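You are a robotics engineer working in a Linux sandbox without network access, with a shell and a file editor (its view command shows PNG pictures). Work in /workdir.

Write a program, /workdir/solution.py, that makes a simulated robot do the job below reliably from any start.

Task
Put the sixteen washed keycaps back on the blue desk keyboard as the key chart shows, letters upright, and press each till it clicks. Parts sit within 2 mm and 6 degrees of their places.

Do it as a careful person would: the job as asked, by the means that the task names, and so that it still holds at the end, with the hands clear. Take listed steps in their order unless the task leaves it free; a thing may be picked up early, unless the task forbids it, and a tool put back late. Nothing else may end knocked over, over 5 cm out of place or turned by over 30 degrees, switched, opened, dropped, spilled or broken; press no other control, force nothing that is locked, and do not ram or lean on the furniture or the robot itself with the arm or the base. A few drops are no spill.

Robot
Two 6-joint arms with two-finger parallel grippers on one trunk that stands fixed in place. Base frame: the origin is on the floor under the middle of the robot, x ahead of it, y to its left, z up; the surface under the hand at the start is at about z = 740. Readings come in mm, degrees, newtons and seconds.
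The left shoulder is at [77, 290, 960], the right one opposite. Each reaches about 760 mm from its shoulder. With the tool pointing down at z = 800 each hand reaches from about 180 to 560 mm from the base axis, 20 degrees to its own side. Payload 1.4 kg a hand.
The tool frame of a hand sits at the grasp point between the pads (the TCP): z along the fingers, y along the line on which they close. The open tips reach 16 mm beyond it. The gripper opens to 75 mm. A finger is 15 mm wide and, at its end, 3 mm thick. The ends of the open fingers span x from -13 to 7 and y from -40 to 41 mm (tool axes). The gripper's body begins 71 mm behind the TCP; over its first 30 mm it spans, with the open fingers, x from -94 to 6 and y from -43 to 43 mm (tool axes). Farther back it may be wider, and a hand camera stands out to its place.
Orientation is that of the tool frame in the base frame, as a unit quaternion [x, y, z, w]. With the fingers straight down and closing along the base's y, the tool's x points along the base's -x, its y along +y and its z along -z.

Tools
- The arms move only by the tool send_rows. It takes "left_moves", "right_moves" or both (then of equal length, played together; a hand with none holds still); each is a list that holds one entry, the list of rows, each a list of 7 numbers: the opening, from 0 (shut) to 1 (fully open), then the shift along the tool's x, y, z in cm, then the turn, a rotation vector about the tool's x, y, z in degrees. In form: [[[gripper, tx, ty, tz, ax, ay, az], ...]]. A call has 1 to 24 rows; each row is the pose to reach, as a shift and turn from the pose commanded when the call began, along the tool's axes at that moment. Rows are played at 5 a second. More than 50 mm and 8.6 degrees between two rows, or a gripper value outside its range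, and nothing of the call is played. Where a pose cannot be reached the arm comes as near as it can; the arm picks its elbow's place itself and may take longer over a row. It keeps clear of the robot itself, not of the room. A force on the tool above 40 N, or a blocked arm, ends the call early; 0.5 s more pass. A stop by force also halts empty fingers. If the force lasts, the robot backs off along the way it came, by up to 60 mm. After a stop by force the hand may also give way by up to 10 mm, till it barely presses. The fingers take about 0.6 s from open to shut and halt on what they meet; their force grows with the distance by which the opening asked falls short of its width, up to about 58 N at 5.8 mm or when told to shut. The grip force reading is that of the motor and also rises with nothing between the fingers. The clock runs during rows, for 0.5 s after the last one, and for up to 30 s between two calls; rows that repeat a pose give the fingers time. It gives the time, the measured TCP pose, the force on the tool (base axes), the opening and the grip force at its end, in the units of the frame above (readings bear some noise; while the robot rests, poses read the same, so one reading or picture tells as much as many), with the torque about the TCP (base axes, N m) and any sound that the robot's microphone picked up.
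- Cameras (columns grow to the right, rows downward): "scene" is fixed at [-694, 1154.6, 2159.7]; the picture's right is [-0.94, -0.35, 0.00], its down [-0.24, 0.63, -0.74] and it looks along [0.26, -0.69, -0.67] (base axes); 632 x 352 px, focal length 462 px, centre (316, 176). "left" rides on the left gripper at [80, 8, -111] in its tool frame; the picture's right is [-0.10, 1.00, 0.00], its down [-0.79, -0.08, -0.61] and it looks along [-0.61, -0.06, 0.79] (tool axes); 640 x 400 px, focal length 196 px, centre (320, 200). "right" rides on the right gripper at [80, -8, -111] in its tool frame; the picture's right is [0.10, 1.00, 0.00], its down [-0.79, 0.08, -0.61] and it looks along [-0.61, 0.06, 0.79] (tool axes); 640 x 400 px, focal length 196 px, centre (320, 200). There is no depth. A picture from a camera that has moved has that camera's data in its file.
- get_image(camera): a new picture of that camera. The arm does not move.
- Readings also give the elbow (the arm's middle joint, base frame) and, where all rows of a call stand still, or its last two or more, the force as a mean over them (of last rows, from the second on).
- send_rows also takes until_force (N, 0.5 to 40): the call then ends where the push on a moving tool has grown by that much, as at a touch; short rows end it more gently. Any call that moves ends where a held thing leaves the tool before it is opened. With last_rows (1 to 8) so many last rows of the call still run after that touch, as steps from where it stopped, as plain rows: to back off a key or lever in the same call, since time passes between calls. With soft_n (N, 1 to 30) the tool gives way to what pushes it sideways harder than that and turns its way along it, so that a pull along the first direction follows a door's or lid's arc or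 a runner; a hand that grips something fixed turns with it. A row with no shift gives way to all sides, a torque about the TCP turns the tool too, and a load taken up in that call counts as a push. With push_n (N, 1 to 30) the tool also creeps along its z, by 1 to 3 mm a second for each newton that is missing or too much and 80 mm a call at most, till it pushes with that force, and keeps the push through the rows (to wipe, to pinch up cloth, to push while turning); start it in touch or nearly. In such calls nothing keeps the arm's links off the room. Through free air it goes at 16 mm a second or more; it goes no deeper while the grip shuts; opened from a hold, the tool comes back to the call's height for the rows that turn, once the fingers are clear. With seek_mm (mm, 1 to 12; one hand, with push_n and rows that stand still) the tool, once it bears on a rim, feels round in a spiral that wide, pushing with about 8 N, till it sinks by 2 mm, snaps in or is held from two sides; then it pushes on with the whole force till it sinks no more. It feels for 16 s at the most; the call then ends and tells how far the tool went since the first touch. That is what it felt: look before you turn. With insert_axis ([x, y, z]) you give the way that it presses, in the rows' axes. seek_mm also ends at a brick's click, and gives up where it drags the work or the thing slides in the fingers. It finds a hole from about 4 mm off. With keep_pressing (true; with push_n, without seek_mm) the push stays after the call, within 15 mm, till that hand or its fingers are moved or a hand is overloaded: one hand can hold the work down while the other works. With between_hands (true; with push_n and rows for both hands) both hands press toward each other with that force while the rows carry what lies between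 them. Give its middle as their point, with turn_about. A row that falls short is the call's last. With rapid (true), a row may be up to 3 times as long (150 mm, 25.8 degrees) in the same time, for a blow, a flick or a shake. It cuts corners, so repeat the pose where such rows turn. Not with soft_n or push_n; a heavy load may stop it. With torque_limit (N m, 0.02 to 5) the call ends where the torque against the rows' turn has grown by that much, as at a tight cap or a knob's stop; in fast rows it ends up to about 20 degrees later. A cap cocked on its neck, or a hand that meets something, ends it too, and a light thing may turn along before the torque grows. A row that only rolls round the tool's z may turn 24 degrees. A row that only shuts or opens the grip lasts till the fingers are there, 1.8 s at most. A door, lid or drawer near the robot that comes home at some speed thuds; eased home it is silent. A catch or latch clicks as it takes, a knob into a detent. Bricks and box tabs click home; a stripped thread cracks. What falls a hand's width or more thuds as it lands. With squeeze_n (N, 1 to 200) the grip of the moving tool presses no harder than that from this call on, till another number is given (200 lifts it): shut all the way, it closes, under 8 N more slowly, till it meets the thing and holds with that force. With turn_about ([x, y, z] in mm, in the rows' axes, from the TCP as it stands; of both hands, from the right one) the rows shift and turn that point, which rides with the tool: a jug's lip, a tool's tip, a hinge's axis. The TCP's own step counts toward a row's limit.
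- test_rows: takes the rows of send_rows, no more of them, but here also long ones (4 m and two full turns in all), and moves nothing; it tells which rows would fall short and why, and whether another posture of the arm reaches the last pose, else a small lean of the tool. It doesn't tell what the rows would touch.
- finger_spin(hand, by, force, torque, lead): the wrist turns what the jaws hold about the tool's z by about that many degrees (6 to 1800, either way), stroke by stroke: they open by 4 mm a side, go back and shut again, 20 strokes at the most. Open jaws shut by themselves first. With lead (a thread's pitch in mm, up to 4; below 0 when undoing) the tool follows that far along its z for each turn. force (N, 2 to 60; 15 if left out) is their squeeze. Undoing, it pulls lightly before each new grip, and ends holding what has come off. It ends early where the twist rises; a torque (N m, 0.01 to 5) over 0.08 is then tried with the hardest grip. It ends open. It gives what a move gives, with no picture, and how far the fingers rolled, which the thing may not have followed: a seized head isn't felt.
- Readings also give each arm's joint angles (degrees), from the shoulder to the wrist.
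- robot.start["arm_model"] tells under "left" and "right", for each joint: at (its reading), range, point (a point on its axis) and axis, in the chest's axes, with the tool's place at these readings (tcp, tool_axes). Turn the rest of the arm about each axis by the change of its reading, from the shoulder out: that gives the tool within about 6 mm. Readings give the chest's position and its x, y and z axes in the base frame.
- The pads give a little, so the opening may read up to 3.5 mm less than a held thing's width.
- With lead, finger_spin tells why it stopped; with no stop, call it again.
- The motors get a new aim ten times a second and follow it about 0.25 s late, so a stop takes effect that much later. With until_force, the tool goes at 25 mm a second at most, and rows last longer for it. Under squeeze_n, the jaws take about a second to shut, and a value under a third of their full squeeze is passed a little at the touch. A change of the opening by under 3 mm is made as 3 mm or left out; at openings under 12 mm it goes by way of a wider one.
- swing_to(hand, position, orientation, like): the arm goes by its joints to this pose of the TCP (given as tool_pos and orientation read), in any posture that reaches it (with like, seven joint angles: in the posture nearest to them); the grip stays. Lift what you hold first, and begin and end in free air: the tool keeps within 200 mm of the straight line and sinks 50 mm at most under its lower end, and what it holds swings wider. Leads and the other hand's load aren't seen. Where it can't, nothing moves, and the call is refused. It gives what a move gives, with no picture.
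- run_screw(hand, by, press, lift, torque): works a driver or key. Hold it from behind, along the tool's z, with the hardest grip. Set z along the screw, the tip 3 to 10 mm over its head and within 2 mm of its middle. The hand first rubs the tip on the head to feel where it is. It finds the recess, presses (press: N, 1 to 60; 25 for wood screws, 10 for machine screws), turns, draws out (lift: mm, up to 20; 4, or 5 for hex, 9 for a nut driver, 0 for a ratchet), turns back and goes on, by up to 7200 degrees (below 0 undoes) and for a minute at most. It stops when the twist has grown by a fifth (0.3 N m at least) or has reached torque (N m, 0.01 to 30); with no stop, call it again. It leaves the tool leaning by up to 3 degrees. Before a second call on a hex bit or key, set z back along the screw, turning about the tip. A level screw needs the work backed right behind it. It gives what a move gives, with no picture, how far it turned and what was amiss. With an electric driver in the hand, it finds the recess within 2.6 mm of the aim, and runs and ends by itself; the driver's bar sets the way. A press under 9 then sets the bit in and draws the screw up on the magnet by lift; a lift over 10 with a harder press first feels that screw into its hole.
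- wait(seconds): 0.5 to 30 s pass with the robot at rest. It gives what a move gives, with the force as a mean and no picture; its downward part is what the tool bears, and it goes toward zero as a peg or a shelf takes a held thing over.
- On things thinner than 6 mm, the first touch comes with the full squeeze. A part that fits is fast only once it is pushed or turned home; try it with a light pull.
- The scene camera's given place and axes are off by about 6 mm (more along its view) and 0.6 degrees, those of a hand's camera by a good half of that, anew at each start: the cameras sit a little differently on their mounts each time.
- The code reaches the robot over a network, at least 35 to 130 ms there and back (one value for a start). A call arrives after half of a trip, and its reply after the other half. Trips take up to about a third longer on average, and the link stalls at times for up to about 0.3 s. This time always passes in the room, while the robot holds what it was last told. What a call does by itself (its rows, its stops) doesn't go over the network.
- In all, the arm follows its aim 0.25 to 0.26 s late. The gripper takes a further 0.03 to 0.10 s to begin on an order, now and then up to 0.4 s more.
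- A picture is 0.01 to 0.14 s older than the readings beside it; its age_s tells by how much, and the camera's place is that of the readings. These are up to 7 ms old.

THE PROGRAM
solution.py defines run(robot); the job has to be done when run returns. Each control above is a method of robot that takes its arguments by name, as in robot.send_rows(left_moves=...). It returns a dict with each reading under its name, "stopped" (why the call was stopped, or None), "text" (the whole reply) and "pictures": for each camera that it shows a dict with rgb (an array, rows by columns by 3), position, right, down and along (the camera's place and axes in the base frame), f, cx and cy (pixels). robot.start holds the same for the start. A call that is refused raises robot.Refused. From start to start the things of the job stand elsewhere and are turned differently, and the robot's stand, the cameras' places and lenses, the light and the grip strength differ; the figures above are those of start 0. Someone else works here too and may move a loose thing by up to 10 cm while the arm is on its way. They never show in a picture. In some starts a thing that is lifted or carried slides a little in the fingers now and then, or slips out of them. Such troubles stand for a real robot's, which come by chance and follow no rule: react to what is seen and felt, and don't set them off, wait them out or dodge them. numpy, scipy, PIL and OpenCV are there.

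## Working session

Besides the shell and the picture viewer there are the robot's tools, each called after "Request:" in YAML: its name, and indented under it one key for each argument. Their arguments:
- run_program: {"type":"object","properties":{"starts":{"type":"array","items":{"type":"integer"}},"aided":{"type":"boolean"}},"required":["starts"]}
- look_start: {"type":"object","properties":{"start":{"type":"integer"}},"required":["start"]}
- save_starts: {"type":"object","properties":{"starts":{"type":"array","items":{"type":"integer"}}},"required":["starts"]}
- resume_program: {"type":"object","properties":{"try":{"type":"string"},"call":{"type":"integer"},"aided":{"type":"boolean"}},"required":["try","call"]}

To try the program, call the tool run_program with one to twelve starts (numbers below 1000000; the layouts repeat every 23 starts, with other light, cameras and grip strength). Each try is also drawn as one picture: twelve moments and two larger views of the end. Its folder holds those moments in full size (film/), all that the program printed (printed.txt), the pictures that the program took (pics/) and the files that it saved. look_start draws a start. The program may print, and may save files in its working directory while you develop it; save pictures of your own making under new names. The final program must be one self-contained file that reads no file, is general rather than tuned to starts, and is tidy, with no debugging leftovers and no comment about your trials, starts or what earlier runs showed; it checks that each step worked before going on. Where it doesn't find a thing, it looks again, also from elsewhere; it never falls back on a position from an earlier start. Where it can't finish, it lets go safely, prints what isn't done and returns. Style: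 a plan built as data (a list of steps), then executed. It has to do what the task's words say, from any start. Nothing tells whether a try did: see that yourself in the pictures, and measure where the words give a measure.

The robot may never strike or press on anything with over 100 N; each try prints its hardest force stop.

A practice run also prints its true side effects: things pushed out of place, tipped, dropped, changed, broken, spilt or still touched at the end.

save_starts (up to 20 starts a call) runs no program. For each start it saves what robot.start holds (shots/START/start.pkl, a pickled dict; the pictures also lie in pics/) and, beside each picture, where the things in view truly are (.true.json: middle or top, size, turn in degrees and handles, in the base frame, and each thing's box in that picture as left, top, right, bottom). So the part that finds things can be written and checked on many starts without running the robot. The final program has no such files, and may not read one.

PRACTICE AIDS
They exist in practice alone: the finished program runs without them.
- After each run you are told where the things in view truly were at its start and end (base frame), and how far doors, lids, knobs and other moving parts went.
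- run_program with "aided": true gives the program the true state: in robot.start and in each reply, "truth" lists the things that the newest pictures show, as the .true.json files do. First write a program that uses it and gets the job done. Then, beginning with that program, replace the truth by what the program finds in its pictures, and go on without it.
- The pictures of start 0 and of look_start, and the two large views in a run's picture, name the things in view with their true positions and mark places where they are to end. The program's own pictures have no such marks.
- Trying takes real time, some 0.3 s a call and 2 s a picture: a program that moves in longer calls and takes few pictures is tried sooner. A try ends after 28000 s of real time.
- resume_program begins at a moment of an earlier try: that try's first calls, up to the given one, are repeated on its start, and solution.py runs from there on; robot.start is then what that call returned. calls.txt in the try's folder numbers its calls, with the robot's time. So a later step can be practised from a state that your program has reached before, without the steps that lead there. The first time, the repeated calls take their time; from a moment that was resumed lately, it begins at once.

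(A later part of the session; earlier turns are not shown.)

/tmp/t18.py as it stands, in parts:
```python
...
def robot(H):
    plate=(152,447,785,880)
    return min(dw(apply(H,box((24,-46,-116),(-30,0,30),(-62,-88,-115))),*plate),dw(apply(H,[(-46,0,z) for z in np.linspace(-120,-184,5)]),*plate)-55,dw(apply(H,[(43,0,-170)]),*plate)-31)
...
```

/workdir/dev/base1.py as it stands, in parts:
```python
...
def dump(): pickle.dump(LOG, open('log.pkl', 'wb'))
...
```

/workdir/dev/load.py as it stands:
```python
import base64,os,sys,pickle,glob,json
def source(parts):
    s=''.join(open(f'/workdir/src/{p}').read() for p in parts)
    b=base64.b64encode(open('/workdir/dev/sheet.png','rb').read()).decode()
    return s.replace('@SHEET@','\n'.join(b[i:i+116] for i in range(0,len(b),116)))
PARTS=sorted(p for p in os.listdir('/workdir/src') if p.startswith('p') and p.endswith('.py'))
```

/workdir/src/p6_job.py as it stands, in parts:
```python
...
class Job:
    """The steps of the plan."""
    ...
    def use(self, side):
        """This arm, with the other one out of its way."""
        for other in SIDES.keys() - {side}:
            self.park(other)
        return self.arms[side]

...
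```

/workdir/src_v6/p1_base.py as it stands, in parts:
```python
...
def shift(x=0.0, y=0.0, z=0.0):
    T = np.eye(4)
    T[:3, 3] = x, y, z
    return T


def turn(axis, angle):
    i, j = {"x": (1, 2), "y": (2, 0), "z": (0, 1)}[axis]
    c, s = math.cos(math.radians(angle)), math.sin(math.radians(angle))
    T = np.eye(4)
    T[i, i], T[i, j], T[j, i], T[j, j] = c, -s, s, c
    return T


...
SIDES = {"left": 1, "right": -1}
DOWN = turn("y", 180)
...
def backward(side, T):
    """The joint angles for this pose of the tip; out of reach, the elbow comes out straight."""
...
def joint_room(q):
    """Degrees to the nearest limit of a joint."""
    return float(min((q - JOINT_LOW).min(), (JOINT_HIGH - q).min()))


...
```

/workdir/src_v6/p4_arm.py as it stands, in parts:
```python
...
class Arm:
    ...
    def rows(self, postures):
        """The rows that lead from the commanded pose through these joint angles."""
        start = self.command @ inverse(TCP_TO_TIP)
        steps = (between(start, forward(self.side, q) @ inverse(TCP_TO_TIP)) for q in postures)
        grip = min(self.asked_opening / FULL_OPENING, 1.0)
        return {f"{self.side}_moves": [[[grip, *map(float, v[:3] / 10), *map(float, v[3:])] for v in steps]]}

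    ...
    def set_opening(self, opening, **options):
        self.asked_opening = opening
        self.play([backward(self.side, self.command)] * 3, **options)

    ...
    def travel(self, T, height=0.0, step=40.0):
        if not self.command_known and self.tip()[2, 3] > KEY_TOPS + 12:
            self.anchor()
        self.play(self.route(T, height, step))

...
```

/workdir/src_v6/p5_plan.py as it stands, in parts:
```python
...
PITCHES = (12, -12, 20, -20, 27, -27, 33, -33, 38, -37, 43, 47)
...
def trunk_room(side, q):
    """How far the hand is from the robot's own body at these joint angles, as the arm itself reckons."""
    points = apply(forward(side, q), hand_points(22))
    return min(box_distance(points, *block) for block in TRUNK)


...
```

```bash
cd /workdir; cat src/p3_scene.py; cat dev/build.py dev/debug.py dev/ed.py dev/sum.py dev/br.sh dev/sh.sh
```

```text
# ---------------------------------------------------------------- what the pictures have shown

WORK_AREA = ((140, 740), (-500, 500))
MAP_FRAME, MAP_HALF, MAP_SCALE = shift(440, 0, TABLE), (400, 600), 0.2
BOARD_BOX = box((-BOARD_HALF[0], BOARD_HALF[0]), (-BOARD_HALF[1], BOARD_HALF[1]), (TABLE - KEY_TOPS, -8))
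KEYS_BOX = box((-141, 141), (-46, 46), (0,))
SIDE_TILT = 90 + math.degrees(math.atan2(CAP_TAPER, CAP_HEIGHT))
RESTS = (np.eye(4), turn("x", 180), turn("x", SIDE_TILT), turn("y", SIDE_TILT))  # on its base, top, side or end

Blob = namedtuple("Blob", "place size mask")


def on_table(key, T):
    """The same pose, raised or lowered till the cap touches the table."""
    return shift(z=TABLE - apply(T, cap_corners(key))[:, 2].min()) @ T


def middle(T):
    """The middle of a cap with this pose."""
    return apply(T, (0, 0, CAP_HEIGHT / 2))


def tilt(T):
    return math.degrees(math.acos(max(-1.0, min(1.0, T[2, 2]))))


def upright(T):
    return tilt(T) < 30


class Scene:
    """The keyboard, the caps that lie on the table, bare table, and spots where something unread lies."""

    def __init__(self):
        self.estimate = Estimate()
        self.has_keyboard = False
        self.seated = set()
        self.on_stem = set()  # caps that were last seen on their stems, clicked or not
        self.lying = set()
        self.unread = []
        self.bare = np.zeros([2 * round(half * MAP_SCALE) + 1 for half in MAP_HALF[::-1]], bool)

    def pose(self, name):
        return self.estimate.pose(name)

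    def place(self, name):
        """Where the cap is, or was last."""
        return middle(self.pose(name))[:2]

    def standing(self):
        """The caps that surely stand upright on the table; a blank one that has fallen may only seem to."""
        return {name for name in self.lying if upright(self.pose(name))
                and not (is_bar(KEYS[name]) and name in self.estimate.fallen)}

    def astray(self):
        """The caps that were seen once, but are neither on their stems nor known to stand upright."""
        accounted = self.seated | self.on_stem | self.standing()
        return [name for name in WASHED if name in self.estimate.placed and name not in accounted]

    def slot(self, key):
        """The cap's pose when it is home."""
        return self.pose("keyboard") @ shift(key.x, key.y, -CAP_HEIGHT)

    def camera(self, picture):
        return self.estimate.tip(picture.side, picture.q) @ picture.mount

    def in_camera(self, picture, T):
        return inverse(self.camera(picture)) @ T

    def is_bare(self, points):
        """Whether the table under each point has been seen bare."""
        x, y = (np.asarray(points)[..., :2] - MAP_FRAME[:2, 3]).T * MAP_SCALE
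        rows, columns = self.bare.shape
        return self.bare[np.clip(np.rint(rows // 2 - y), 0, rows - 1).astype(int),
                         np.clip(np.rint(columns // 2 + x), 0, columns - 1).astype(int)]

    def see_keyboard(self, picture, search=True):
        """Fix the keyboard from its legends; with `search`, wherever in the picture it may be."""
        missing = set(WASHED) - self.seated

        def guesses():
            if self.has_keyboard:
                yield self.pose("keyboard"), False
            if search:
                yield from ((T, True) for T in keyboard_guesses(picture, self.camera(picture), missing))

        for T, anew in guesses():
            match = locate_keyboard(picture, self.in_camera(picture, T), missing, 12 if anew else 8)
            if match and (not anew or len(match[0]) >= 10) and self.estimate.see(picture, "keyboard", T, *match, 0.3):
                self.has_keyboard = True
                return True
        return False

    def see_stems(self, picture):
        """Note which caps show on their stems, in a picture in which the keyboard has been fixed."""
        visible = picture.open_view(10)
        for key in (KEYS[name] for name in WASHED if name not in self.lying):
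            top = self.in_camera(picture, self.slot(key) @ shift(z=CAP_HEIGHT))
            if not picture.shows(top, visible, 0.8):
                continue
            if is_bar(key):
                bar, row = (picture.rectify(picture.grey, top @ shift(y=y), (30, 4), 1) for y in (0, KEY_PITCH))
                score = np.percentile(bar, 25) / max(np.percentile(row, 85), 1.0)
            else:
                score = find_legend(picture, top, key, 3)[0]
            if score > 0.72:
                self.on_stem.add(key.name)
            elif score < 0.5:
                self.on_stem.discard(key.name)

    def table_view(self, picture):
        """A mask of the pixels that neither the hand nor the keyboard hides."""
        board = picture.outline(self.in_camera(picture, self.pose("keyboard")), np.r_[BOARD_BOX, KEYS_BOX])
        return picture.open_view() & 1 - grow(board, 2)

    def map_table(self, picture):
        """Note where the picture shows the table bare, and where it shows something on it."""
        frame = self.in_camera(picture, MAP_FRAME)
        view, warm = self.table_view(picture), grow(picture.warm, 1)
        y, x = np.indices(self.bare.shape) / MAP_SCALE
        near = np.hypot(x - MAP_HALF[0] - inverse(frame)[0, 3], MAP_HALF[1] - y - inverse(frame)[1, 3])
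        seen = (picture.rectify(view, frame, MAP_HALF, MAP_SCALE) > 0) & (near < 1.3 * inverse(frame)[2, 3])
        self.bare[seen] = picture.rectify(warm, frame, MAP_HALF, MAP_SCALE)[seen] == 0

    def blob(self, picture, patch, view):
        """A patch that is not of the table's colour as a blob, or None if it cannot be a cap."""
        plane = self.in_camera(picture, shift(z=TABLE + CAP_HEIGHT / 2))
        place, sides, _ = cv2.minAreaRect(picture.on_plane(plane, pixels_of(patch)).astype(np.float32))
        if 9 < min(sides) < 70 and max(sides) < 190 and all(a < p < b for p, (a, b) in zip(place, WORK_AREA)):
            return Blob(np.array(place), max(sides), grow(patch, 4) & view & 1 - grow(picture.warm & view & 1 - patch, 1))
        return None

    def fit_resting(self, picture, key, T, mask, legend=True, rounds=8):
        """Fit a cap that keeps the same face on the table: cost and pose, both poses in the camera."""
        up = self.camera(picture)[2, :3] @ T[:3, :3]
        freedom = [(3, 0, 0, 0, 0, 0), (0, 3, 0, 0, 0, 0), (0, 0, 3, 0, 0, 0), (0, 0, 0, *(20 * up))]
        return fit_cap(picture, key, T, mask, freedom, legend and up[2] > 0.9, rounds)

    def fit_blob(self, picture, blob, key, rest, turns):
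        """Fit the cap, tilted as `rest` and turned by about one of `turns`, to the blob."""
        def start(yaw):
            T = on_table(key, turn("z", yaw) @ rest)
            return self.in_camera(picture, shift(*(blob.place - middle(T)[:2])) @ T)

        starts = [self.fit_resting(picture, key, start(yaw), blob.mask, False, 0) for yaw in turns]
        return self.fit_resting(picture, key, min(starts, key=lambda fit: fit[0])[1], blob.mask, False)

    def read_blob(self, picture, blob):
        """The upright cap that this blob is and its pose in the camera, or None."""
        fits = []
        for half in {KEYS[name].half for name in WASHED}:
            keys = [KEYS[name] for name in WASHED if KEYS[name].half == half]
            if -4 < blob.size - 2 * half < 16:
                turns = range(0, 90, 15) if half < 10 else range(0, 180, 10 if half < 30 else 4)
                fits.append((*self.fit_blob(picture, blob, keys[0], np.eye(4), turns), keys))
        for cost, T, keys in sorted(fits, key=lambda f: f[0]):
            if cost > 0.5:
                break
            if is_bar(keys[0]):
                return keys[0], T
            (best, key, T), (second, _, _) = read_cap(picture, T, keys)[:2]
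            if best > 0.75 and 1 - second > 1.5 * (1 - best):
                return key, T
        return None

    def read_fallen(self, picture, blob):
        """The stray cap that this blob is if it lies on its top or a side, and its pose in the camera, or None."""
        def distance(name):
            return length(self.place(name) - blob.place)

        if picture.load or any(distance(name) < 15 for name in self.standing()):
            return None
        strays = [name for name in self.astray() if distance(name) < (30 if name in self.lying else 220)]
        for key in {KEYS[name].half: KEYS[name] for name in sorted(strays, key=distance, reverse=True)}.values():
            if -6 < blob.size - 2 * key.half < 16:
                turns = range(0, 360, 15 if key.half < 30 else 5)
                standing, on_top, *on_side = (self.fit_blob(picture, blob, key, rest, turns) for rest in RESTS)
                if on_top[0] < 0.55 and hollowness(picture, key, on_top[1]) > (-0.2 if is_bar(key) else 0.08):
                    return key, on_top[1]
                cost, T = min(on_side, key=first)
                if cost < min(0.5, 0.85 * standing[0], 0.85 * on_top[0]):
                    return key, T
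        return None

    def see_cap(self, picture, key, T, mask):
        """Fix a cap on the table, given its rough pose in the camera."""
        cost, T = self.fit_resting(picture, key, T, mask)
        if cost > 0.6:
            return False
        seen = self.camera(picture) @ T
        if key.name in self.lying and (is_bar(key) or not upright(seen)):
            alike = [turn("z", yaw) for yaw in range(0, 360, 90 if key.half < 10 else 180)]
            same = min(alike, key=lambda U: length(between(self.pose(key.name), seen @ U)[3:]))
            T, seen = T @ same, seen @ same
        points = cap_corners(key)[:4] * 0.4 + (0, 0, CAP_HEIGHT / 2)
        if not self.estimate.see(picture, key.name, on_table(key, seen), points, picture.project(T, points), 0.5):
            return False
        self.lying = {name for name in self.lying if length(self.place(name) - self.place(key.name)) > 9} | {key.name}
        return True

    def see_blob(self, picture, blob):
        """Read a blob and fix the cap that it is; give its name, or None."""
        reading = self.read_blob(picture, blob)
        if reading is None or is_bar(reading[0]):
            reading = self.read_fallen(picture, blob) or reading
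        if reading and reading[0].name not in self.seated and self.see_cap(picture, *reading, blob.mask):
            return reading[0].name
        return None

    def see_table(self, picture):
        """Read the caps that show well enough, and note the other blobs; give the names that were read."""
        self.map_table(picture)
        view, read = self.table_view(picture), set()
        waiting = patches(picture.warm & view)
        while waiting:
            patch = waiting.pop()
            blob = self.blob(picture, patch, view)
            if blob is None:
                continue
            legible = picture.sharpness(self.in_camera(picture, shift(*blob.place, TABLE + CAP_HEIGHT))) > 0.72
            if legible and (name := self.see_blob(picture, blob)):
                read.add(name)
            elif legible and (parts := split(patch)):
                waiting += parts
            elif all(length(blob.place - spot) > 20 for spot in self.unread):
                self.unread.append(blob.place)
        around = box((-5, 0, 5), (-5, 0, 5), (0,))[:, :2]
        self.lying = {name for name in self.lying if not self.is_bare(self.place(name) + around).all()}
        self.unread = [spot for spot in self.unread if not self.is_bare(spot + around).all()
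                       and all(length(spot - self.place(name)) > 20 for name in self.lying)]
        self.on_stem -= read
        return read

    def track_cap(self, picture, key):
        """Fix a cap that should still be within a few millimetres of its known place."""
        T = self.in_camera(picture, self.pose(key.name))
        view, warm = self.table_view(picture), picture.warm
        near = picture.outline(T, cap_corners(key, 4))
        _, labels = cv2.connectedComponents(warm & view)
        counts = np.bincount(labels[(near & warm & view) > 0], minlength=1)
        mask = (labels == counts.argmax()).astype(np.uint8) & warm
        mask = grow(mask, 4) & grow(near, 6) & view & (1 - grow(warm - mask, 1))
        return counts.max() > 40 and self.see_cap(picture, key, T, mask)
exec(open('/workdir/dev/load.py').read())
s=source(PARTS)
if 'final' not in sys.argv:
    s+=open('/workdir/dev/debug.py').read()
    for f in sys.argv[1:]: s+='\n'+open(f).read()
open('/workdir/solution.py','w').write(s); compile(s,'s','exec'); print(len(s.split('\n')),'lines')


# ======== development instrumentation ========
import pickle as _pk, time as _time, traceback as _tb, functools as _ft
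np.set_printoptions(precision=2, suppress=True, linewidth=220)
_OUT = open('out.txt', 'w'); _LOG = []; _S = dict(n=0, t=0, truth={}, pic=0)
def P(*a): print('[%d %.0fs]' % (_S['n'], _S['t']), *a, file=_OUT, flush=True)
_NM = {'three': '3', 'seven': '7', 'back': 'Back', 'tab': 'Tab', 'enter': 'Enter', 'space': 'Space', 'blue': 'keyboard'}
def _short(n):
    w = n.split(); return w[1].upper() if w[0] == 'letter' else _NM.get(w[0], n)
class _Robot:
    def __init__(s, r): s._r = r; s.start = r.start; s.Refused = r.Refused
    def __getattr__(s, k):
        f = getattr(s._r, k)
        def g(**kw):
            if _S['n'] > MAXCALLS: raise RuntimeError('too many calls')
            r = f(**kw); _S['n'] += 1
            if 'time' in r: _S['t'] = r['time']
            if r.get('truth'): _S['truth'] = {_short(t['name']): t for t in r['truth']}
            ex = [l for l in r['text'].split('\n') if l and not l.startswith(('hardest', 'left joints', 'right joints', 'left_', 'right_', 'chest', 'head', 'time', 'stops so'))] if k == 'send_rows' else []
            if ex: P('   !', ex)
            _S['reply'] = r if k == 'send_rows' else _S.get('reply')
            return r
        return g
def _wrap(cls, name, before=None, after=None):
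    f = getattr(cls, name, None)
    if f is None: return
    @_ft.wraps(f)
    def g(s, *a, **k):
        if before: before(s, *a, **k)
        try: r = f(s, *a, **k)
        except Trouble as e:
            if cls is not Arm and not getattr(e, 'told', 0): P('  X', name, type(e).__name__, e); e.told = 1
            raise
        if after: after(s, r, *a, **k)
        return r
    setattr(cls, name, g)
def _tr(n):
    t = _S['truth'].get(n); return t and (t['centre'], t['yaw'], t['tilt'], t['foot_top_z'])
def _g(g): return '%s p%d s%d w%d' % (g.side, g.pitch, g.skew, g.width)
def _look(s, r):
    r.n = _S['n']; _LOG.append(dict(k='look', n=_S['n'], side=s.side, q=s.q, opening=s.opening, mount=s.mount, tip=s.tip(), truth=_S['truth'], step=_S.get('step'), load=s.load and (s.load.key.name, s.load.pose),
        board=s.estimate.pose('keyboard') if 'keyboard' in s.estimate.placed else None, seated=set(_S['job'].scene.seated)))
_wrap(Arm, 'look', after=_look)
def _settled(s, r, T, tolerance=0, tries=0, point=(0, 0, 0)): P('    settle', r, apply(s.tip(), point) - apply(T, point), 'droop', s.droop)
_wrap(Arm, 'settle', after=_settled)
_wrap(Arm, 'push', after=lambda s, r, T, force, **k: P('    push', force, 'off', s.tip()[:3, 3] - T[:3, 3], 'F', _S['reply'][s.side + '_contact_force'], 'open', s.opening, s.clicked))
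_wrap(Estimate, 'feel', before=lambda s, side, q, point, height: P('    feel h %.2f est %.2f' % (height - TABLE, apply(s.tip(side, q), point)[2] - TABLE)))
_see = Estimate.see
def _see2(s, picture, name, rough, points, pixels, noise):
    rel = lambda: inverse(s.pose(name)) @ s.tip(picture.side, picture.q)
    a = rel() if name in s.placed else None
    r = _see(s, picture, name, rough, points, pixels, noise)
    _LOG.append(dict(k='see', n=picture.n, name=name, points=points, pixels=pixels, ok=r, pose=s.pose(name) if name in s.placed else None, tip=s.tip(picture.side, picture.q)))
    if a is not None and (name == 'keyboard' or _S.get('step') == name or not r): P('    see', name, len(points), r, 'tip change', rel()[:3, 3] - a[:3, 3], '%.2f deg' % length(between(a, rel())[3:]))
    return r
Estimate.see = _see2
_wrap(Job, '__init__', before=lambda s, robot: _S.update(job=s))
_wrap(Job, 'view', after=lambda s, r, side, T: P(' view', side, T[:3, 3].round(), round(heading(T @ DOWN)), r[1], 'lying', len(s.scene.lying), 'unread', len(s.scene.unread), _tr(_S.get('step')) or ''))
_wrap(Job, 'measure_fingers', after=lambda s, r, side: P('mount', side, s.arms[side].mount[:3, 3] + (2, 0, 16)))
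def _dump(s, r, names):
    if len(names) > 1: _pk.dump({k: (v.__dict__ if k == 'estimate' else v) for k, v in s.scene.__dict__.items()}, open('scene.pkl', 'wb'))
_wrap(Job, 'find_caps', after=_dump)
def _seat(s, name, limit):
    _S['step'] = name
    if name not in s.scene.seated: P('== seat', name, limit)
_wrap(Job, 'seat', before=_seat)
_wrap(Planner, 'next_move', after=lambda s, r, key, *a: P('  move %.1f' % r.cost, r.action, r.grasp and _g(r.grasp), 'stem' if r.goal is None else (r.goal[:3, 3].round().tolist(), round(tilt(r.goal)))))
_wrap(Job, 'pick', before=lambda s, arm, key, g: P('  pick', key.name, _g(g), s.scene.pose(key.name)[:3, 3].round(), round(heading(s.scene.pose(key.name))), 'tilt', round(tilt(s.scene.pose(key.name)))))
_wrap(Job, 'grip', after=lambda s, r, arm, key, g: P('    grip', arm.opening, between(inverse(g.hold), arm.load.pose) if r else None))
def _chk(s, arm, picture): _S['before'] = arm.load.pose
_wrap(Job, 'check_load', before=_chk, after=lambda s, r, arm, picture: P('    load', between(_S['before'], arm.load.pose)[:2], arm.opening))
_wrap(Job, 'set_down', before=lambda s, arm, goal, *a: P('  set down', goal[:3, 3].round(), round(heading(goal))))
_wrap(Job, 'push_home', before=lambda s, arm, key, held: (P('  insert' if arm.load else '  press'), _S.update(ins=arm.load)), after=lambda s, r, arm, key, held: P('  OK', key.name))
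_wrap(Job, 'drag', before=lambda s, arm, key, m: P('  drag', _g(m.grasp), s.scene.pose(key.name)[:2, 3].round(), m.goal[:2, 3].round()))
_wrap(Job, 'sight_keyboard', before=lambda s, arm: P('  sight'))
_wrap(Job, 'inspect', before=lambda s: P('== seat inspect'), after=lambda s, r: P('inspected', sorted(set(WASHED) - s.scene.seated)))
_wrap(Arm, 'anchor', after=lambda s, r: P('    anchor', s.command_known))
for _n in 'line_up hover_over find_keyboard let_go press insert carry salvage'.split(): _wrap(Job, _n)
_wrap(Job, 'reach_in', before=lambda s, arm, key, g: P('  reach', _g(g), 'h %.0f' % grip_height(g), round(key.x), round(key.y)))
def _kb(n):
    t, k = _S['truth'].get(n), _S['truth'].get('keyboard')
    return t and k and (apply(inverse(level(*k['centre'][:2], 0, k['yaw'])), t['centre']).round().tolist(), round(t['tilt']), round(t['yaw'] - k['yaw']))
_wrap(Job, 'find_on_keyboard', after=lambda s, r, key: P('  litter', np.round(r), _kb(key.name)))
_wrap(Arm, 'shut', after=lambda s, r, q: P('    shut', s.opening))
_lose = Estimate.lose
def _lose2(s, name, T): P('    lost', name, apply(inverse(s.pose('keyboard')), T[:3, 3]).round()); _lose(s, name, T)
Estimate.lose = _lose2
def _rel(s, arm):
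    if CHECK and arm.load:
        key, g, held, _ = arm.load; p = arm.look()
        ok = s.scene.see_keyboard(p, search=False)
        P('    seated vs held', ok, between(s.scene.slot(key), arm.tip() @ held), 'prior', between(s.scene.slot(key), arm.tip() @ _S['ins'].pose)[:3], _tr(key.name))
        _LOG.append(dict(k='seated', n=p.n, name=key.name, grasp=tuple(g), held=held, prior=_S['ins'].pose, true=inverse(arm.tip()) @ s.scene.slot(key)))
_wrap(Job, 'withdraw', before=_rel)
_wrap(Job, "release", before=lambda s, arm, o, w, **k: _S.update(o=arm.opening))
_wrap(Arm, 'set_opening', after=lambda s, r, o, **k: k.get('squeeze_n') == 1 and P('    release %.1f -> %.1f' % (_S['o'], s.opening), 'STUCK' * (o == 0)))
CHECK = False; MAXCALLS = 1500
_run = run
def run(robot):
    t = _time.time()
    try: _run(_Robot(robot))
    except Exception: P(_tb.format_exc()); print('CRASH')
    P('done', 'real %.0f' % (_time.time() - t), 'missing', [n for n in WASHED if n not in _S['job'].scene.seated]); _pk.dump(_LOG, open('log.pkl', 'wb'))
def edit(p,*pairs):
    p='/workdir/src/'+p; s=open(p).read()
    for a,b in zip(pairs[::2],pairs[1::2]):
        assert s.count(a)==1,(p,a,s.count(a)); s=s.replace(a,b)
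    open(p,'w').write(s)
def span(p,a,b=None):
    s=open('/workdir/src/'+p).read(); i=s.index(a); return s[i:s.index(b,i)] if b else s[i:]
import sys,re,collections
for d in sys.argv[1:]:
    L=open(f'/workdir/runs/{d}/out.txt').read().split('\n'); print('=====',d, L[-2][-80:])
    line=''; views=0; easy=0
    for l in L:
        m=re.match(r'\[(\d+) (\d+)s\] *(.*)',l)
        if not m:
            if l: print(l[:200])
            continue
        n,t=m[1],m[3]
        if t.startswith('view'): views+=1; continue
        if t.startswith(('== seat','pick','X','OK')) and views: line+=' v%d'%views; views=0
        if t.startswith('== seat'):
            if re.fullmatch(r'\w+@\d+: [lr]-?\d+(>put [lr]-?\d+)?>ins OK',line): easy+=1
            elif ' ' in line.strip(): print(line)
            line='%s@%s:'%(t.split()[2],n)
        elif t.startswith('pick'): w=t.split(); line+=' '+w[2][0]+w[3][1:]+(w[4] if w[4]!='s0' else '')+('' if w[-1]=='0' else 't'+w[-1])
        elif t.startswith('set down'): line+='>put'
        elif t.startswith('insert'): line+='>ins'
        elif t.startswith(('press','drag','sight','reach','litter','DROP')): line+='>'+t.split()[0]
        elif t.startswith('OK'): line+=' OK'
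        elif t.startswith('X'):
            w=t.split(); s=' '.join(w[3:])
            for a,b in (('slipped','SLIP'),('has been moved','mv'),('it is not where','gone'),('does not click','NOCLICK'),('come to rest','NOREST'),('legend','LEGEND'),('slid in','SLID'),('keyboard is not','KBD'),('no good grip','GRIP'),('got away','AWAY'),('not to be seen','UNSEEN'),('no longer free','TAKEN'),('no longer room','ROOM'),('no longer reach','REACH'),('would not go','GIVEUP'),('force','FORCE')):
                if a in s: s=b
            line+='(%s@%s)'%(s[:40],n) if s not in('mv','gone') else '(%s)'%s
    print(line,'| plain',easy)
grep -E "== seat|FLIP|no flip|  move|  pick|  X |OK |!|lost|litter|Error" runs/$1/out.txt | grep -v "snap" | sed 's/^\[\([0-9]*\) [0-9]*s\] */\1 /' | cut -c1-${2:-110} | tr '\n' ';' | cut -c1-3000; echo
#!/bin/bash
awk -v a=$2 -v b=$3 '{n=substr($1,2)+0; if(n>=a&&n<=b) print}' /workdir/runs/$1/out.txt | grep -v "${5:-see }" | sed -E 's/ +/ /g; s/ [0-9]+s\]/]/; s/droop.*//' | cut -c1-${4:-150}
```

```bash
cd /workdir; cat src/p2_vision.py
```

```text
# ---------------------------------------------------------------- pictures

# A finger's end and a generous hull of the whole finger, in the tip's axes with y from its pad.
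FINGER_END = np.array([(5, 0, 0), (5, 2.6, 0), (-6, 0, 0), (-6, 2.6, 0),
                       (5, 0, -20), (5, 6.3, -20), (-20, 0, -20), (-20, 6.3, -20)], float)
FINGER_HULL = np.r_[FINGER_END, box((5, -70), (0, 32), (-75,))]
GRIPPER_IN_PICTURE = np.array([(220, 272), (440, 255), (448, 345), (410, 400), (245, 400), (220, 350)])
CAP_FACES = ((4, 5, 6, 7), (0, 1, 5, 4), (1, 2, 6, 5), (2, 3, 7, 6), (3, 0, 4, 7), (3, 2, 1, 0))


def cover(corners, pixels, blur):
    """How much of each pixel the convex hull of the corners covers."""
    a = corners[cv2.convexHull(corners.astype(np.float32), returnPoints=False)[:, 0]]
    edges = np.roll(a, -1, 0) - a
    normals = np.c_[-edges[:, 1], edges[:, 0]] / np.maximum(np.linalg.norm(edges, axis=1), 1e-9)[:, None]
    return ndtr((pixels @ normals.T - (a * normals).sum(1)) / blur).prod(1)


def faces_eye(corners, face, eye):
    a, b, c = corners[list(face[:3])]
    return np.cross(b - a, c - b) @ (eye - a) > 0


class Picture:
    """A hand camera's picture with the posture, the opening and the load at which it was taken."""

    def __init__(self, data, side, q, opening, mount, load=None):
        self.side, self.q, self.opening, self.mount, self.load = side, q, opening, mount, load
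        self.f, self.centre = data["f"], np.array([data["cx"], data["cy"]]) - 0.5
        self.rgb = np.asarray(data["rgb"], np.float32)
        self.grey = cv2.cvtColor(self.rgb, cv2.COLOR_RGB2GRAY)
        red, cyan = self.rgb[..., 0], self.rgb[..., 1:].mean(2)
        table = (red < 0.7 * cyan) & (cyan > 25)
        table_red = np.median(red[table] / cyan[table]) if table.any() else 0.45
        self.table_level = float(np.median(cyan[table])) if table.any() else 70.0
        self.warmth = red - np.float32(table_red) * cyan  # nil on the table, in light or shade
        self.warm = (cv2.GaussianBlur(self.warmth, (0, 0), 0.8) > 0.17 * self.table_level).astype(np.uint8)

    def project(self, T, points):
        """The pixels of points given in a frame whose pose in the camera's frame is T."""
        p = apply(T, points)
        return p[..., :2] / np.maximum(p[..., 2:], 1.0) * self.f + self.centre

    def homography(self, T):
        """From x, y in the frame T to pixels."""
        K = np.array([[self.f, 0, self.centre[0]], [0, self.f, self.centre[1]], [0, 0, 1]])
        return K @ T[:3, [0, 1, 3]]

    def on_plane(self, T, pixels):
        """Where pixels lie in the x, y plane of the frame T."""
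        p = np.c_[pixels, np.ones(len(pixels))] @ np.linalg.inv(self.homography(T)).T
        return p[:, :2] / np.maximum(p[:, 2:], 1e-6)

    def rectify(self, image, T, half, scale):
        """The x, y plane of the frame T as seen from above, to `half` from its origin."""
        w, h = (2 * round(extent * scale) + 1 for extent in half)
        grid = np.array([[1, 0, (1 - w) / 2], [0, -1, (h - 1) / 2], [0, 0, scale]])
        return cv2.warpPerspective(image, self.homography(T) @ grid, (w, h),
                                   flags=cv2.INTER_CUBIC | cv2.WARP_INVERSE_MAP)

    def sharpness(self, T):
        """Pixels a millimetre at the origin of T, in the direction in which there are fewest."""
        p = self.project(T, [(0, 0, 0), (1, 0, 0), (0, 1, 0)])
        return np.linalg.svd(p[1:] - p[0], compute_uv=False)[1] if T[2, 3] > 20 else 0.0

    def shows(self, T, mask, sharpness):
        """Whether the origin of T lies within the mask and is at least this sharp."""
        u, v = self.project(T, (0, 0, 0)).round().astype(int)
        return 0 <= u < mask.shape[1] and 0 <= v < mask.shape[0] and mask[v, u] and self.sharpness(T) >= sharpness

    def finger(self, shape, sign, mount=None):
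        points = (shape + (0, self.opening / 2, 0)) * (1, sign, 1)
        return self.project(inverse(self.mount if mount is None else mount), points)

    def outline(self, T, corners):
        """A mask of the convex hull of these corners."""
        mask = np.zeros(self.grey.shape, np.uint8)
        if apply(T, corners)[:, 2].max() > 20:
            hull = cv2.convexHull(np.clip(self.project(T, corners) * 8, -1e6, 1e6).round().astype(np.int32))
            cv2.fillConvexPoly(mask, hull, 1, shift=3)
        return mask

    def open_view(self, margin=2):
        """A mask of the pixels that the hand and its load do not hide."""
        hand = np.zeros(self.grey.shape, np.uint8)
        if self.load:
            hand = grow(self.outline(inverse(self.mount) @ self.load.pose, cap_corners(self.load.key, 2)), 4)
        cv2.fillConvexPoly(hand, GRIPPER_IN_PICTURE, 1)
        for shape, sign in itertools.product((FINGER_END, FINGER_HULL[4:]), (1, -1)):
            cv2.fillConvexPoly(hand, cv2.convexHull(self.finger(shape, sign).round().astype(np.int32)), 1)
        hand[[0, -1], :] = hand[:, [0, -1]] = 1
        return 1 - grow(hand, margin)


def grow(mask, pixels):
    return cv2.dilate(mask, cv2.getStructuringElement(cv2.MORPH_ELLIPSE, (2 * pixels + 1,) * 2))


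def pixels_of(mask):
    v, u = np.nonzero(mask)
    return np.c_[u, v]


def patches(mask):
    """A mask for each connected part of this mask that is neither a speck nor huge."""
    count, labels, stats, _ = cv2.connectedComponentsWithStats(mask.astype(np.uint8))
    return [(labels == i).astype(np.uint8) for i in range(1, count) if 12 < stats[i, cv2.CC_STAT_AREA] < 9000]


def split(patch):
    """The parts of a patch that hang together only by necks, as touching caps do."""
    depth = cv2.distanceTransform(patch, cv2.DIST_L2, 5)
    for share in np.arange(0.2, 0.9, 0.08):
        cores = patches(depth > share * depth.max())
        if len(cores) > 1:
            nearest = np.argmin([cv2.distanceTransform(1 - core, cv2.DIST_L2, 5) for core in cores], 0)
            return [patch & (nearest == i) for i in range(len(cores))]
    return []


def fit_mount(pictures):
    """The camera's pose at the tip, from the fingers' outlines against the table, or None."""
    def misfit(picture, sign, pixels, values, mount, blur):
        finger = cover(picture.finger(FINGER_END, sign, mount), pixels, blur)
        layers = np.c_[finger, (1 - finger)[:, None] * np.c_[np.ones(len(pixels)), pixels - pixels.mean(0)]]
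        return (values - layers @ np.linalg.lstsq(layers, values, rcond=None)[0]) / 0.05

    def window(picture, sign, mount):
        u, v = picture.finger(FINGER_END, sign, mount)[:2].mean(0).round().astype(int)
        red, cyan = picture.rgb[..., 0], picture.rgb[..., 1:].mean(2)
        grey = np.median(cyan[330:390, 290:350]) / np.median(red[330:390, 290:350])
        pixels = box(range(u - 12, u + 13), range(v - 8, v + 15), (0,))[:, :2].astype(int)
        values = (cyan - grey * red)[pixels[:, 1], pixels[:, 0]]  # nil on the grey fingers
        return picture, sign, pixels, values / max(np.percentile(values, 70), 5.0)

    mount = pictures[0].mount
    fingers = list(itertools.product(pictures, (1, -1)))
    for blur, worst in ((3.0, math.inf), (1.4, 0.3), (1.4, 0.25)):
        windows = [window(picture, sign, mount) for picture, sign in fingers]
        x, _ = robust_fit(lambda x: np.concatenate([misfit(*w, shift(*x) @ mount, blur) for w in windows]), [5] * 3)
        mount = shift(*x) @ mount
        fingers = [w[:2] for w in windows if np.log1p((misfit(*w, mount, 1.4) / 2) ** 2).mean() < worst]
        places = [sign * picture.opening / 2 for picture, sign in fingers]
        if len(places) < 4 or np.ptp(places) < 55:
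            return None
    return mount


# ---------------------------------------------------------------- seeing the keyboard

KEYS_MAP = np.dstack(np.meshgrid(*(np.linspace(-half, half, 2 * half * SHEET_SCALE + 1) for half in KEYS_HALF))) * (1, -1)


def keyboard_guesses(picture, camera, missing):
    """Poses at which a rough drawing of the keyboard matches the picture, best first."""
    scale, half = 0.25, (480, 480)
    drawing = np.zeros((141, 329), np.float32)
    drawing[16:125, 15:314] = 0.15
    for key in KEYS.values():
        if key.name not in missing:
            u, v = round(164 + key.x), round(70 - key.y)
            drawing[v - 8:v + 9, u - int(key.half) + 1:u + int(key.half)] = 0.4 if key.colour == "grey" else 1.0
    drawing = cv2.resize(cv2.GaussianBlur(drawing, (0, 0), 4), None, fx=scale, fy=scale, interpolation=cv2.INTER_AREA)
    warmth = cv2.GaussianBlur(picture.warmth * picture.open_view(), (0, 0), 1.5) / picture.table_level
    found = []
    for yaw in range(0, 360, 4):
        frame = level(400, 0, KEY_TOPS, yaw)
        view = picture.rectify(warmth, inverse(camera) @ frame, half, scale)
        noise = np.float32(np.indices(view.shape).sum(0) % 2 * 0.1)  # keeps blank regions from matching
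        _, score, _, (u, v) = cv2.minMaxLoc(cv2.matchTemplate(view + noise, drawing, cv2.TM_CCOEFF_NORMED))
        x, y = (np.array([u, v]) + (np.array(drawing.shape) - view.shape)[::-1] / 2) / scale
        found.append((score, frame @ shift(x, -y)))
    guesses = []
    for score, T in sorted(found, key=lambda f: -f[0]):
        if score > 0.45 and all(length(between(T, other)) > 25 for other in guesses):
            guesses.append(T)
    return guesses[:4]


def detail(image):
    """An image at the sheet's scale without its slow changes of light, and without its rim."""
    return (image - cv2.GaussianBlur(image, (0, 0), 1.5 * SHEET_SCALE, borderType=cv2.BORDER_REPLICATE))[2:-2, 2:-2]


def find_legend(picture, top, key, reach):
    """How well the key's legend matches within `reach` of the middle of the frame `top`, and where."""
    half = np.array(key.legend.shape[::-1]) // 2 / SHEET_SCALE + reach
    view = picture.rectify(picture.grey, top, half, SHEET_SCALE)
    legend = -key.legend if key.colour == "cream" else key.legend
    in_shade = detail(np.log(np.maximum(view, 0) + 8)), detail(legend)
    scores = max((cv2.matchTemplate(*pair, cv2.TM_CCOEFF_NORMED) for pair in ((view, legend), in_shade)), key=np.max)
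    _, best, _, (u, v) = cv2.minMaxLoc(scores)
    if not (0 < u < scores.shape[1] - 1 and 0 < v < scores.shape[0] - 1):
        return 0.0, np.zeros(2)

    def peak(a, b, c):
        return (a - c) / min(2 * (a - 2 * b + c), -1e-6)

    x = u + peak(*scores[v, u - 1:u + 2]) - (scores.shape[1] - 1) / 2
    y = v + peak(*scores[v - 1:v + 2, u]) - (scores.shape[0] - 1) / 2
    return best, np.array([x, -y]) / SHEET_SCALE


def locate_keyboard(picture, T, missing, reach):
    """Match the keys' legends near the keyboard's pose T in the camera's frame.

    Gives the keys' middles and their pixels, or None.
    """
    visible = picture.open_view(8)
    for reach, slack in ((reach, 0.25 * reach), (3.5, 0.8), (2.0, 0.5)):
        points, found, tried = [], [], 0
        for key in KEYS.values():
            top = T @ shift(key.x, key.y)
            if is_bar(key) or key.name in missing or not picture.shows(top, visible, 0.55):
                continue
            score, offset = find_legend(picture, top, key, reach)
            tried += 1
            if score > 0.7:
                points.append((key.x, key.y, 0))
                found.append((key.x + offset[0], key.y + offset[1], 0))
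        if len(points) < 3:
            return None
        points, found = np.array(points), np.array(found)
        model = cv2.estimateAffine2D if len(points) > 7 else cv2.estimateAffinePartial2D
        agree = model(points[:, :2].copy(), found[:, :2].copy(), ransacReprojThreshold=slack)[1].ravel() > 0
        if agree.sum() < max(3, 0.3 * len(points)):
            return None
        points, pixels = points[agree], picture.project(T, found[agree])
        x, _ = robust_fit(lambda x: (picture.project(T @ nudge(x), points) - pixels).ravel() / 0.25, [20] * 3 + [3] * 3)
        T = T @ nudge(x)
    good = np.linalg.norm(picture.project(T, points) - pixels, axis=1) < 0.6
    return (points[good], pixels[good]) if good.sum() >= max(3, 0.65 * tried) else None


def keyboard_misfit(picture, T, missing):
    """The squared difference between the keys, at pose T in the camera's frame, and a drawing of them.

    Gives two maps of the keys at the sheet's scale: that difference, and how well each place shows.
    """
    eye, view = inverse(T)[:3, 3], picture.rectify(picture.rgb[..., 1], T, KEYS_HALF, SHEET_SCALE)
    labels, ink = np.zeros(view.shape, np.uint8), np.zeros_like(view)
    for key in sorted(KEYS.values(), key=lambda key: -length(eye[:2] - (key.x, key.y))):
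        if key.name in missing:
            continue
        corners = cap_corners(key) + (key.x, key.y, -CAP_HEIGHT)
        on_tops = eye + (corners - eye) * eye[2] / (eye[2] - corners[:, 2:])
        uv = np.rint((on_tops[:, :2] * (1, -1) + KEYS_HALF) * SHEET_SCALE).astype(np.int32)
        for label, face in enumerate(CAP_FACES, {"cream": 1, "grey": 7, "orange": 13}[key.colour]):
            if faces_eye(corners, face, eye):
                cv2.fillConvexPoly(labels, uv[list(face)], label)
        if not is_bar(key):
            (h, w), (u, v) = key.legend.shape, np.rint(uv[4:].mean(0)).astype(int)
            ink[v - h // 2:v + h // 2 + 1, u - w // 2:u + w // 2 + 1] = key.legend
    seen = picture.rectify(picture.open_view(6), T, KEYS_HALF, SHEET_SCALE) > 0
    seen &= np.linalg.norm(KEYS_MAP - eye[:2], axis=2) < 0.8 * eye[2]
    drawing = np.zeros_like(view)
    for label in np.unique(labels[seen & (ink < 0.1)]):
        drawing[labels == label] = np.median(view[seen & (ink < 0.1) & (labels == label)])

    def blur(image, mm):
        return cv2.GaussianBlur(np.float32(image * seen), (0, 0), mm * SHEET_SCALE)

    cream = max(drawing.max(), 1.0)
    drawing = blur(drawing + ink * (np.where(labels < 7, 0.2, 1.0) * cream - drawing), 0.7)
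    light = (blur(view, 12) + 1) / (blur(drawing, 12) + 1)
    return blur((blur(view / light - drawing, 0.8) / cream) ** 2, 5), blur(1, 5)


def worst_patch(misfits, key):
    """Where the keyboard's misfits show something of this cap's size: x, y and its turn, or None."""
    misfit, seen = np.sum(misfits, 0)
    misfit = np.sqrt(misfit / (seen + 0.3))
    if misfit.max() < 0.15:
        return None
    place = KEYS_MAP[np.unravel_index(misfit.argmax(), misfit.shape)]
    for _ in range(3):
        points = KEYS_MAP[(misfit > 0.65 * misfit.max()) & (np.linalg.norm(KEYS_MAP - place, axis=2) < key.half + 12)]
        place = points.mean(0)
    along = np.linalg.eigh(np.cov(points.T))[1][:, 1]
    return *place, math.degrees(math.atan2(along[1], along[0])) * (key.half > 10)


# ---------------------------------------------------------------- seeing the caps

def face_layers(picture, T, corners, pixels, inside=False):
    """What share of each pixel the faces of a cap's shape have, as seen from without or from within."""
    eye, uv = inverse(T)[:3, 3], picture.project(T, corners)
    faces = np.zeros((len(pixels), len(CAP_FACES)))
    for i, face in enumerate(CAP_FACES):
        if faces_eye(corners, face, eye) != inside:
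            faces[:, i] = cover(uv[list(face)], pixels, 0.9)
    return faces * (cover(uv[:4] if inside else uv, pixels, 0.9) / np.maximum(faces.sum(1), 1e-9))[:, None]


def cap_layers(picture, key, T, pixels, legend):
    """What share of each pixel the faces of a cap, its print and the background have."""
    faces, ink = face_layers(picture, T, cap_corners(key, 0.1), pixels), np.zeros(len(pixels))
    background, eye_height = 1 - faces.sum(1), inverse(T)[2, 3]
    if eye_height < 0:
        hollow = face_layers(picture, T, cap_corners(key, -CAP_WALL), pixels, inside=True)
        faces += hollow
        faces[:, -1] -= hollow.sum(1)
    elif eye_height > CAP_HEIGHT and not is_bar(key):
        x, y = picture.on_plane(T @ shift(z=CAP_HEIGHT), pixels).T
        if legend:
            h, w = key.legend.shape
            ink = map_coordinates(key.legend, [(h - 1) / 2 - y * SHEET_SCALE, (w - 1) / 2 + x * SHEET_SCALE], order=1)
        else:
            ink = ndtr(key.half - 5.5 - np.abs(x)) * ndtr(3.5 - np.abs(y))
    return np.c_[faces, ink, background]


def fit_cap(picture, key, T, mask, freedom, legend=True, rounds=8):
    """Fit a cap's shape to the masked pixels, from its pose T in the camera's frame: cost and pose.

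    Each row of `freedom` is a shift and turn in the cap's axes by which it may well differ from T.
    """
    pixels = pixels_of(mask)
    if len(pixels) < 20:
        return math.inf, T
    values = picture.warmth[pixels[:, 1], pixels[:, 0]].astype(float)
    brightest = max(np.percentile(values, 90), 10.0)
    values /= brightest
    usual = np.array([1, 0.6, 0.6, 0.6, 0.6, 0.6, 0, 0])
    trust = np.diag([0.5, 2, 2, 2, 2, 2, 0.1, 300])
    noise = math.hypot(0.06, 2.5 / brightest)
    spread = np.linalg.norm(freedom, axis=1)
    ways = np.asarray(freedom) / spread[:, None]

    def residuals(x):
        layers = cap_layers(picture, key, T @ nudge(x @ ways), pixels, legend)
        shades = np.linalg.solve(layers.T @ layers + trust, layers.T @ values + trust @ usual)
        return (values - layers @ shades) / noise

    x, cost = robust_fit(residuals, spread, rounds)
    return cost, T @ nudge(x @ ways)


def read_cap(picture, T, keys):
    """Which of these keys an upright cap is and how it is turned: (score, key, pose), best first."""
    readings = []
    for key in keys:
        for yaw in range(0, 360, 90 if key.half < 10 else 180):
            pose = T @ turn("z", yaw)
            readings.append((find_legend(picture, pose @ shift(z=CAP_HEIGHT), key, 1.3)[0], key, pose))
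    return sorted(readings, key=lambda r: -r[0])


def hollowness(picture, key, T):
    """By what share the middle of a cap's base is darker than its rim."""
    def warmth(inset):
        corners = cap_corners(key, -inset)[:4]
        ring = np.linspace(corners, np.roll(corners, 1, 0), 8).reshape(-1, 3)
        return map_coordinates(picture.warmth, picture.project(T, ring).T[::-1], order=1)

    return 1 - np.median(warmth(4.5)) / max(np.percentile(warmth(0.8), 35), 1.0)
```

```bash
cd /workdir; cat dev/x7.py; cat /tmp/c3.py; bash dev/sh.sh 045_start24 0 2000 220 | grep -n "would meet" | head -8; ls runs | tail -12
```

```text
def _run(robot):
    job=Job(robot); rng=np.random.default_rng(5); D=[]
    for side in SIDES:
        arm=job.use(side); sg=SIDES[side]
        T0=shift(380,100*sg,830)@DOWN; arm.travel(T0,850); arm.set_opening(22)
        n=0
        while n<300:
            y,z=rng.uniform(-180,420)*sg,rng.choice([rng.uniform(720,790),rng.uniform(790,870)]); R=turn('z',rng.uniform(-180,180))@turn('y',180-rng.uniform(-42,47)*rng.choice([0,1,1]))
            Ts=[shift(x,y,z)@R for x in np.arange(330,120,-12)]
            qs=[backward(side,T) for T in Ts]
            k=next((i for i,q in enumerate(qs) if joint_room(q)<4),len(qs))
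            if k<10: continue
            n+=1; q0=backward(side,arm.command)
            r=robot.test_rows(**arm.rows([q0+(qs[0]-q0)*(i+1)/6 for i in range(5)]+qs[:k])); D.append((side,Ts[:k],r['text']))
        P(D[-1][2]); P(D[-2][2]); P(D[-3][2])
    _pk.dump(D,open('trunk.pkl','wb'))
exec(open('/workdir/dev/load.py').read()); exec(source(PARTS))
from scipy.optimize import minimize
X=pickle.load(open('/tmp/trunkX.pkl','rb'))
h=np.array([x[2] for x in X])
keep=h|np.roll(h,-1)|np.roll(h,-2)|(np.arange(len(h))%5==0)
X=[x for x,k in zip(X,keep) if k]; h=h[keep]
def edges(B,n=4):
    return np.unique(np.concatenate([np.linspace(a,b,n) for a in B for b in B]).round(1),axis=0)
sets=dict(g1=GRIPPER_BODY[:18],g2=GRIPPER_BODY[18:],c=CAMERA_BODY,f=hand_points(22)[:36])
Ts=np.array([T for _,T,_ in X])
P={k:np.einsum('nij,pj->npi',Ts[:,:3,:3],v)+Ts[:,None,:3,3] for k,v in sets.items()}
def dist(P,c,hf):
    o=np.abs(P-c)-hf; return (np.linalg.norm(np.maximum(o,0),axis=-1)+np.minimum(o.max(-1),0)).min(-1)
def margin(p):
    fx,lo,hi,m1,m2,mc,ux=p
    return np.min([np.minimum(dist(P[k],(0,0,(lo+hi)/2),(fx,450,(hi-lo)/2)),dist(P[k],(0,0,950),(ux,450,120)))-m for k,m in (('g1',m1),('g2',m2),('c',mc),('f',m1))],0)
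def loss(p): 
    m=margin(p); return np.logaddexp(0,np.where(h,m,-m)/4).clip(0,4).mean()
best=None
def margin2(p):
    sx,sy,top=p
    m=[dist(P[k],(0,0,820),(152,450,41))-mm for k,mm in (('g1',6),('c',-2),('f',6))]
    for k,mm in (('g1',6),('c',-2)):
        Q=P[k].copy(); Q[...,1]=np.abs(Q[...,1]); m.append(dist(Q,(60,300,900),(sx,sy,top))-mm)
    return np.min(m,0)
def loss2(p):
    m=margin2(p); return np.logaddexp(0,np.where(h,m,-m)/4).clip(0,4).mean()
r=minimize(loss2,[55,40,90],method='Powell'); print(r.x.round(),r.fun); m=margin2(r.x); print(np.percentile(m[h],[0,10,50,75,90,97,100]).round(),np.percentile(m[~h],[0,1,3,10]).round())
284:[465] ! ["left hand out of reach, approached as far as the arm can: row 1 (row 1: the arm would meet the robot's body; short by 11.0 mm and 0.0 degrees)"]
285:[466] ! ["left hand out of reach, approached as far as the arm can: row 1 (row 1: the arm would meet the robot's body; short by 13.0 mm and 0.0 degrees)"]
286:[467] ! ["left hand out of reach, approached as far as the arm can: row 1 (row 1: the arm would meet the robot's body; short by 3.0 mm and 0.0 degrees)"]
287:[468] ! ["left hand out of reach, approached as far as the arm can: row 2 (row 2: the arm would meet the robot's body; short by 7.0 mm and 3.0 degrees)"]
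288:[469] ! ["left hand out of reach, approached as far as the arm can: row 2 (row 2: the arm would meet the robot's body; short by 6.0 mm and 3.0 degrees)"]
289:[470] ! ["left hand out of reach, approached as far as the arm can: row 2 (row 2: the arm would meet the robot's body; short by 6.0 mm and 3.0 degrees)"]
291:[472] ! ["left hand out of reach, approached as far as the arm can: row 2 (row 2: the arm would meet the robot's body; short by 5.0 mm and 3.0 degrees)"]
292:[473] ! ["left hand out of reach, approached as far as the arm can: row 2 (row 2: the arm would meet the robot's body; short by 6.0 mm and 3.0 degrees)"]
043_start14
043_start5
044_start14
044_start5
045_start24
045_start26
045_start27
045_start30
045_start31
045_start32
045_start35
045_start38
```

View /workdir/start0/pics/000_scene.png

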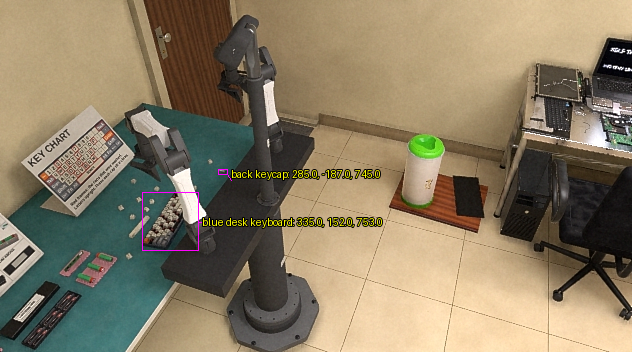

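```bash
cd /workdir; python3 - <<'E'
import pickle
D=pickle.load(open('runs/042_start4/trunk.pkl','rb'))
for s,T,t in D[:4]: print(s,len(T),t[:900],'\n')
E
cat > dev/x8.py <<'E'
def _run(robot):
    job=Job(robot); rng=np.random.default_rng(7); D=[]
    for side in SIDES:
        arm=job.use(side); sg=SIDES[side]
        T0=shift(330,100*sg,900)@DOWN; arm.travel(T0,900); arm.set_opening(22)
        n=0
        while n<450:
            x,y=rng.uniform(150,290),rng.uniform(-200,420)*sg; R=turn('z',rng.uniform(-180,180))@turn('y',180-rng.choice(PITCHES+(0,0)))
            Ts=[shift(x,y,z)@R for z in np.arange(880,715,-10)]
            qs=[backward(side,T) for T in Ts]
            if min(joint_room(q) for q in qs)<4: continue
            if min(trunk_room(side,q) for q in qs)>35 or trunk_room(side,qs[0])<-5: continue
            n+=1; q0=backward(side,arm.command)
            r=robot.test_rows(**arm.rows([q0+(qs[0]-q0)*(i+1)/6 for i in range(5)]+qs)); D.append((side,Ts,r['text']))
    _pk.dump(D,open('trunk.pkl','wb'))
E
python3 dev/build.py dev/x8.py
```

```text
left 18 left hand would fall short: row 19, 20, 21, 22, 23 (row 19: the arm would meet the robot's body; short by 6.0 mm and 0.0 degrees; no clear posture reaches the last pose from here) 

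left 18 every row is in reach 

left 18 left hand would fall short: row 15, 16, 17, 18, 19, 20, 21, 22, 23 (row 15: the arm would meet the robot's body; short by 15.0 mm and 0.0 degrees; no clear posture reaches the last pose from here) 

left 18 left hand would fall short: row 11, 12, 13, 14, 15, 16, 17, 18, 19, 20, 21, 22, 23 (row 11: the arm would meet the robot's body; short by 9.0 mm and 0.0 degrees; no clear posture reaches the last pose from here) 

2032 lines
```

Request:
run_program:
  starts: [4]

```text
start 4: the program ran to its end; ended at 97 s after 906 calls; force stops 0; side effects: none; picture: runs/050_start4/film.png
truly, at the start (base frame, mm): blue desk keyboard middle [289.0, 2.0, 753.0], turned 38.0 degrees; three keycap middle [301.0, -249.0, 745.0], turned 63.0 degrees; seven keycap middle [595.0, 0.0, 745.0], turned 105.0 degrees; back keycap middle [386.0, -188.0, 745.0], turned 16.0 degrees; tab keycap middle [437.0, -388.0, 745.0], turned 55.0 degrees; letter w keycap middle [513.0, -220.0, 745.0], turned -95.0 degrees; letter r keycap middle [576.0, 351.0, 745.0], turned 115.0 degrees; letter y keycap middle [514.0, 237.0, 745.0], turned 151.0 degrees; letter p keycap middle [252.0, -166.0, 745.0], turned -77.0 degrees; letter d keycap middle [490.0, 304.0, 745.0], turned -115.0 degrees; letter k keycap middle [246.0, -204.0, 745.0], turned -63.0 degrees; enter keycap middle [495.0, 137.0, 745.0], turned -103.0 degrees; letter c keycap middle [528.0, 46.0, 745.0], turned -103.0 degrees; letter b keycap middle [443.0, -309.0, 745.0], turned -151.0 degrees; letter m keycap middle [442.0, 256.0, 745.0], turned 94.0 degrees; space bar middle [504.0, -45.0, 745.0], turned -135.0 degrees
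truly, at the end (base frame, mm): blue desk keyboard middle [289.0, 2.0, 753.0], turned 38.0 degrees; three keycap middle [301.0, -249.0, 745.0], turned 63.0 degrees; back keycap middle [386.0, -188.0, 745.0], turned 16.0 degrees; tab keycap middle [437.0, -388.0, 745.0], turned 55.0 degrees; letter w keycap middle [513.0, -220.0, 745.0], turned -95.0 degrees; letter r keycap middle [576.0, 351.0, 745.0], turned 115.0 degrees; letter y keycap middle [514.0, 237.0, 745.0], turned 151.0 degrees; letter p keycap middle [252.0, -166.0, 745.0], turned -77.0 degrees; letter d keycap middle [490.0, 304.0, 745.0], turned -115.0 degrees; letter g keycap middle [588.0, -67.0, 745.0], turned 117.0 degrees; letter k keycap middle [246.0, -204.0, 745.0], turned -63.0 degrees; enter keycap middle [495.0, 137.0, 745.0], turned -103.0 degrees; letter c keycap middle [528.0, 46.0, 745.0], turned -103.0 degrees; letter b keycap middle [443.0, -309.0, 745.0], turned -151.0 degrees; letter m keycap middle [442.0, 256.0, 745.0], turned 94.0 degrees; space bar middle [504.0, -45.0, 745.0], turned -135.0 degrees
```

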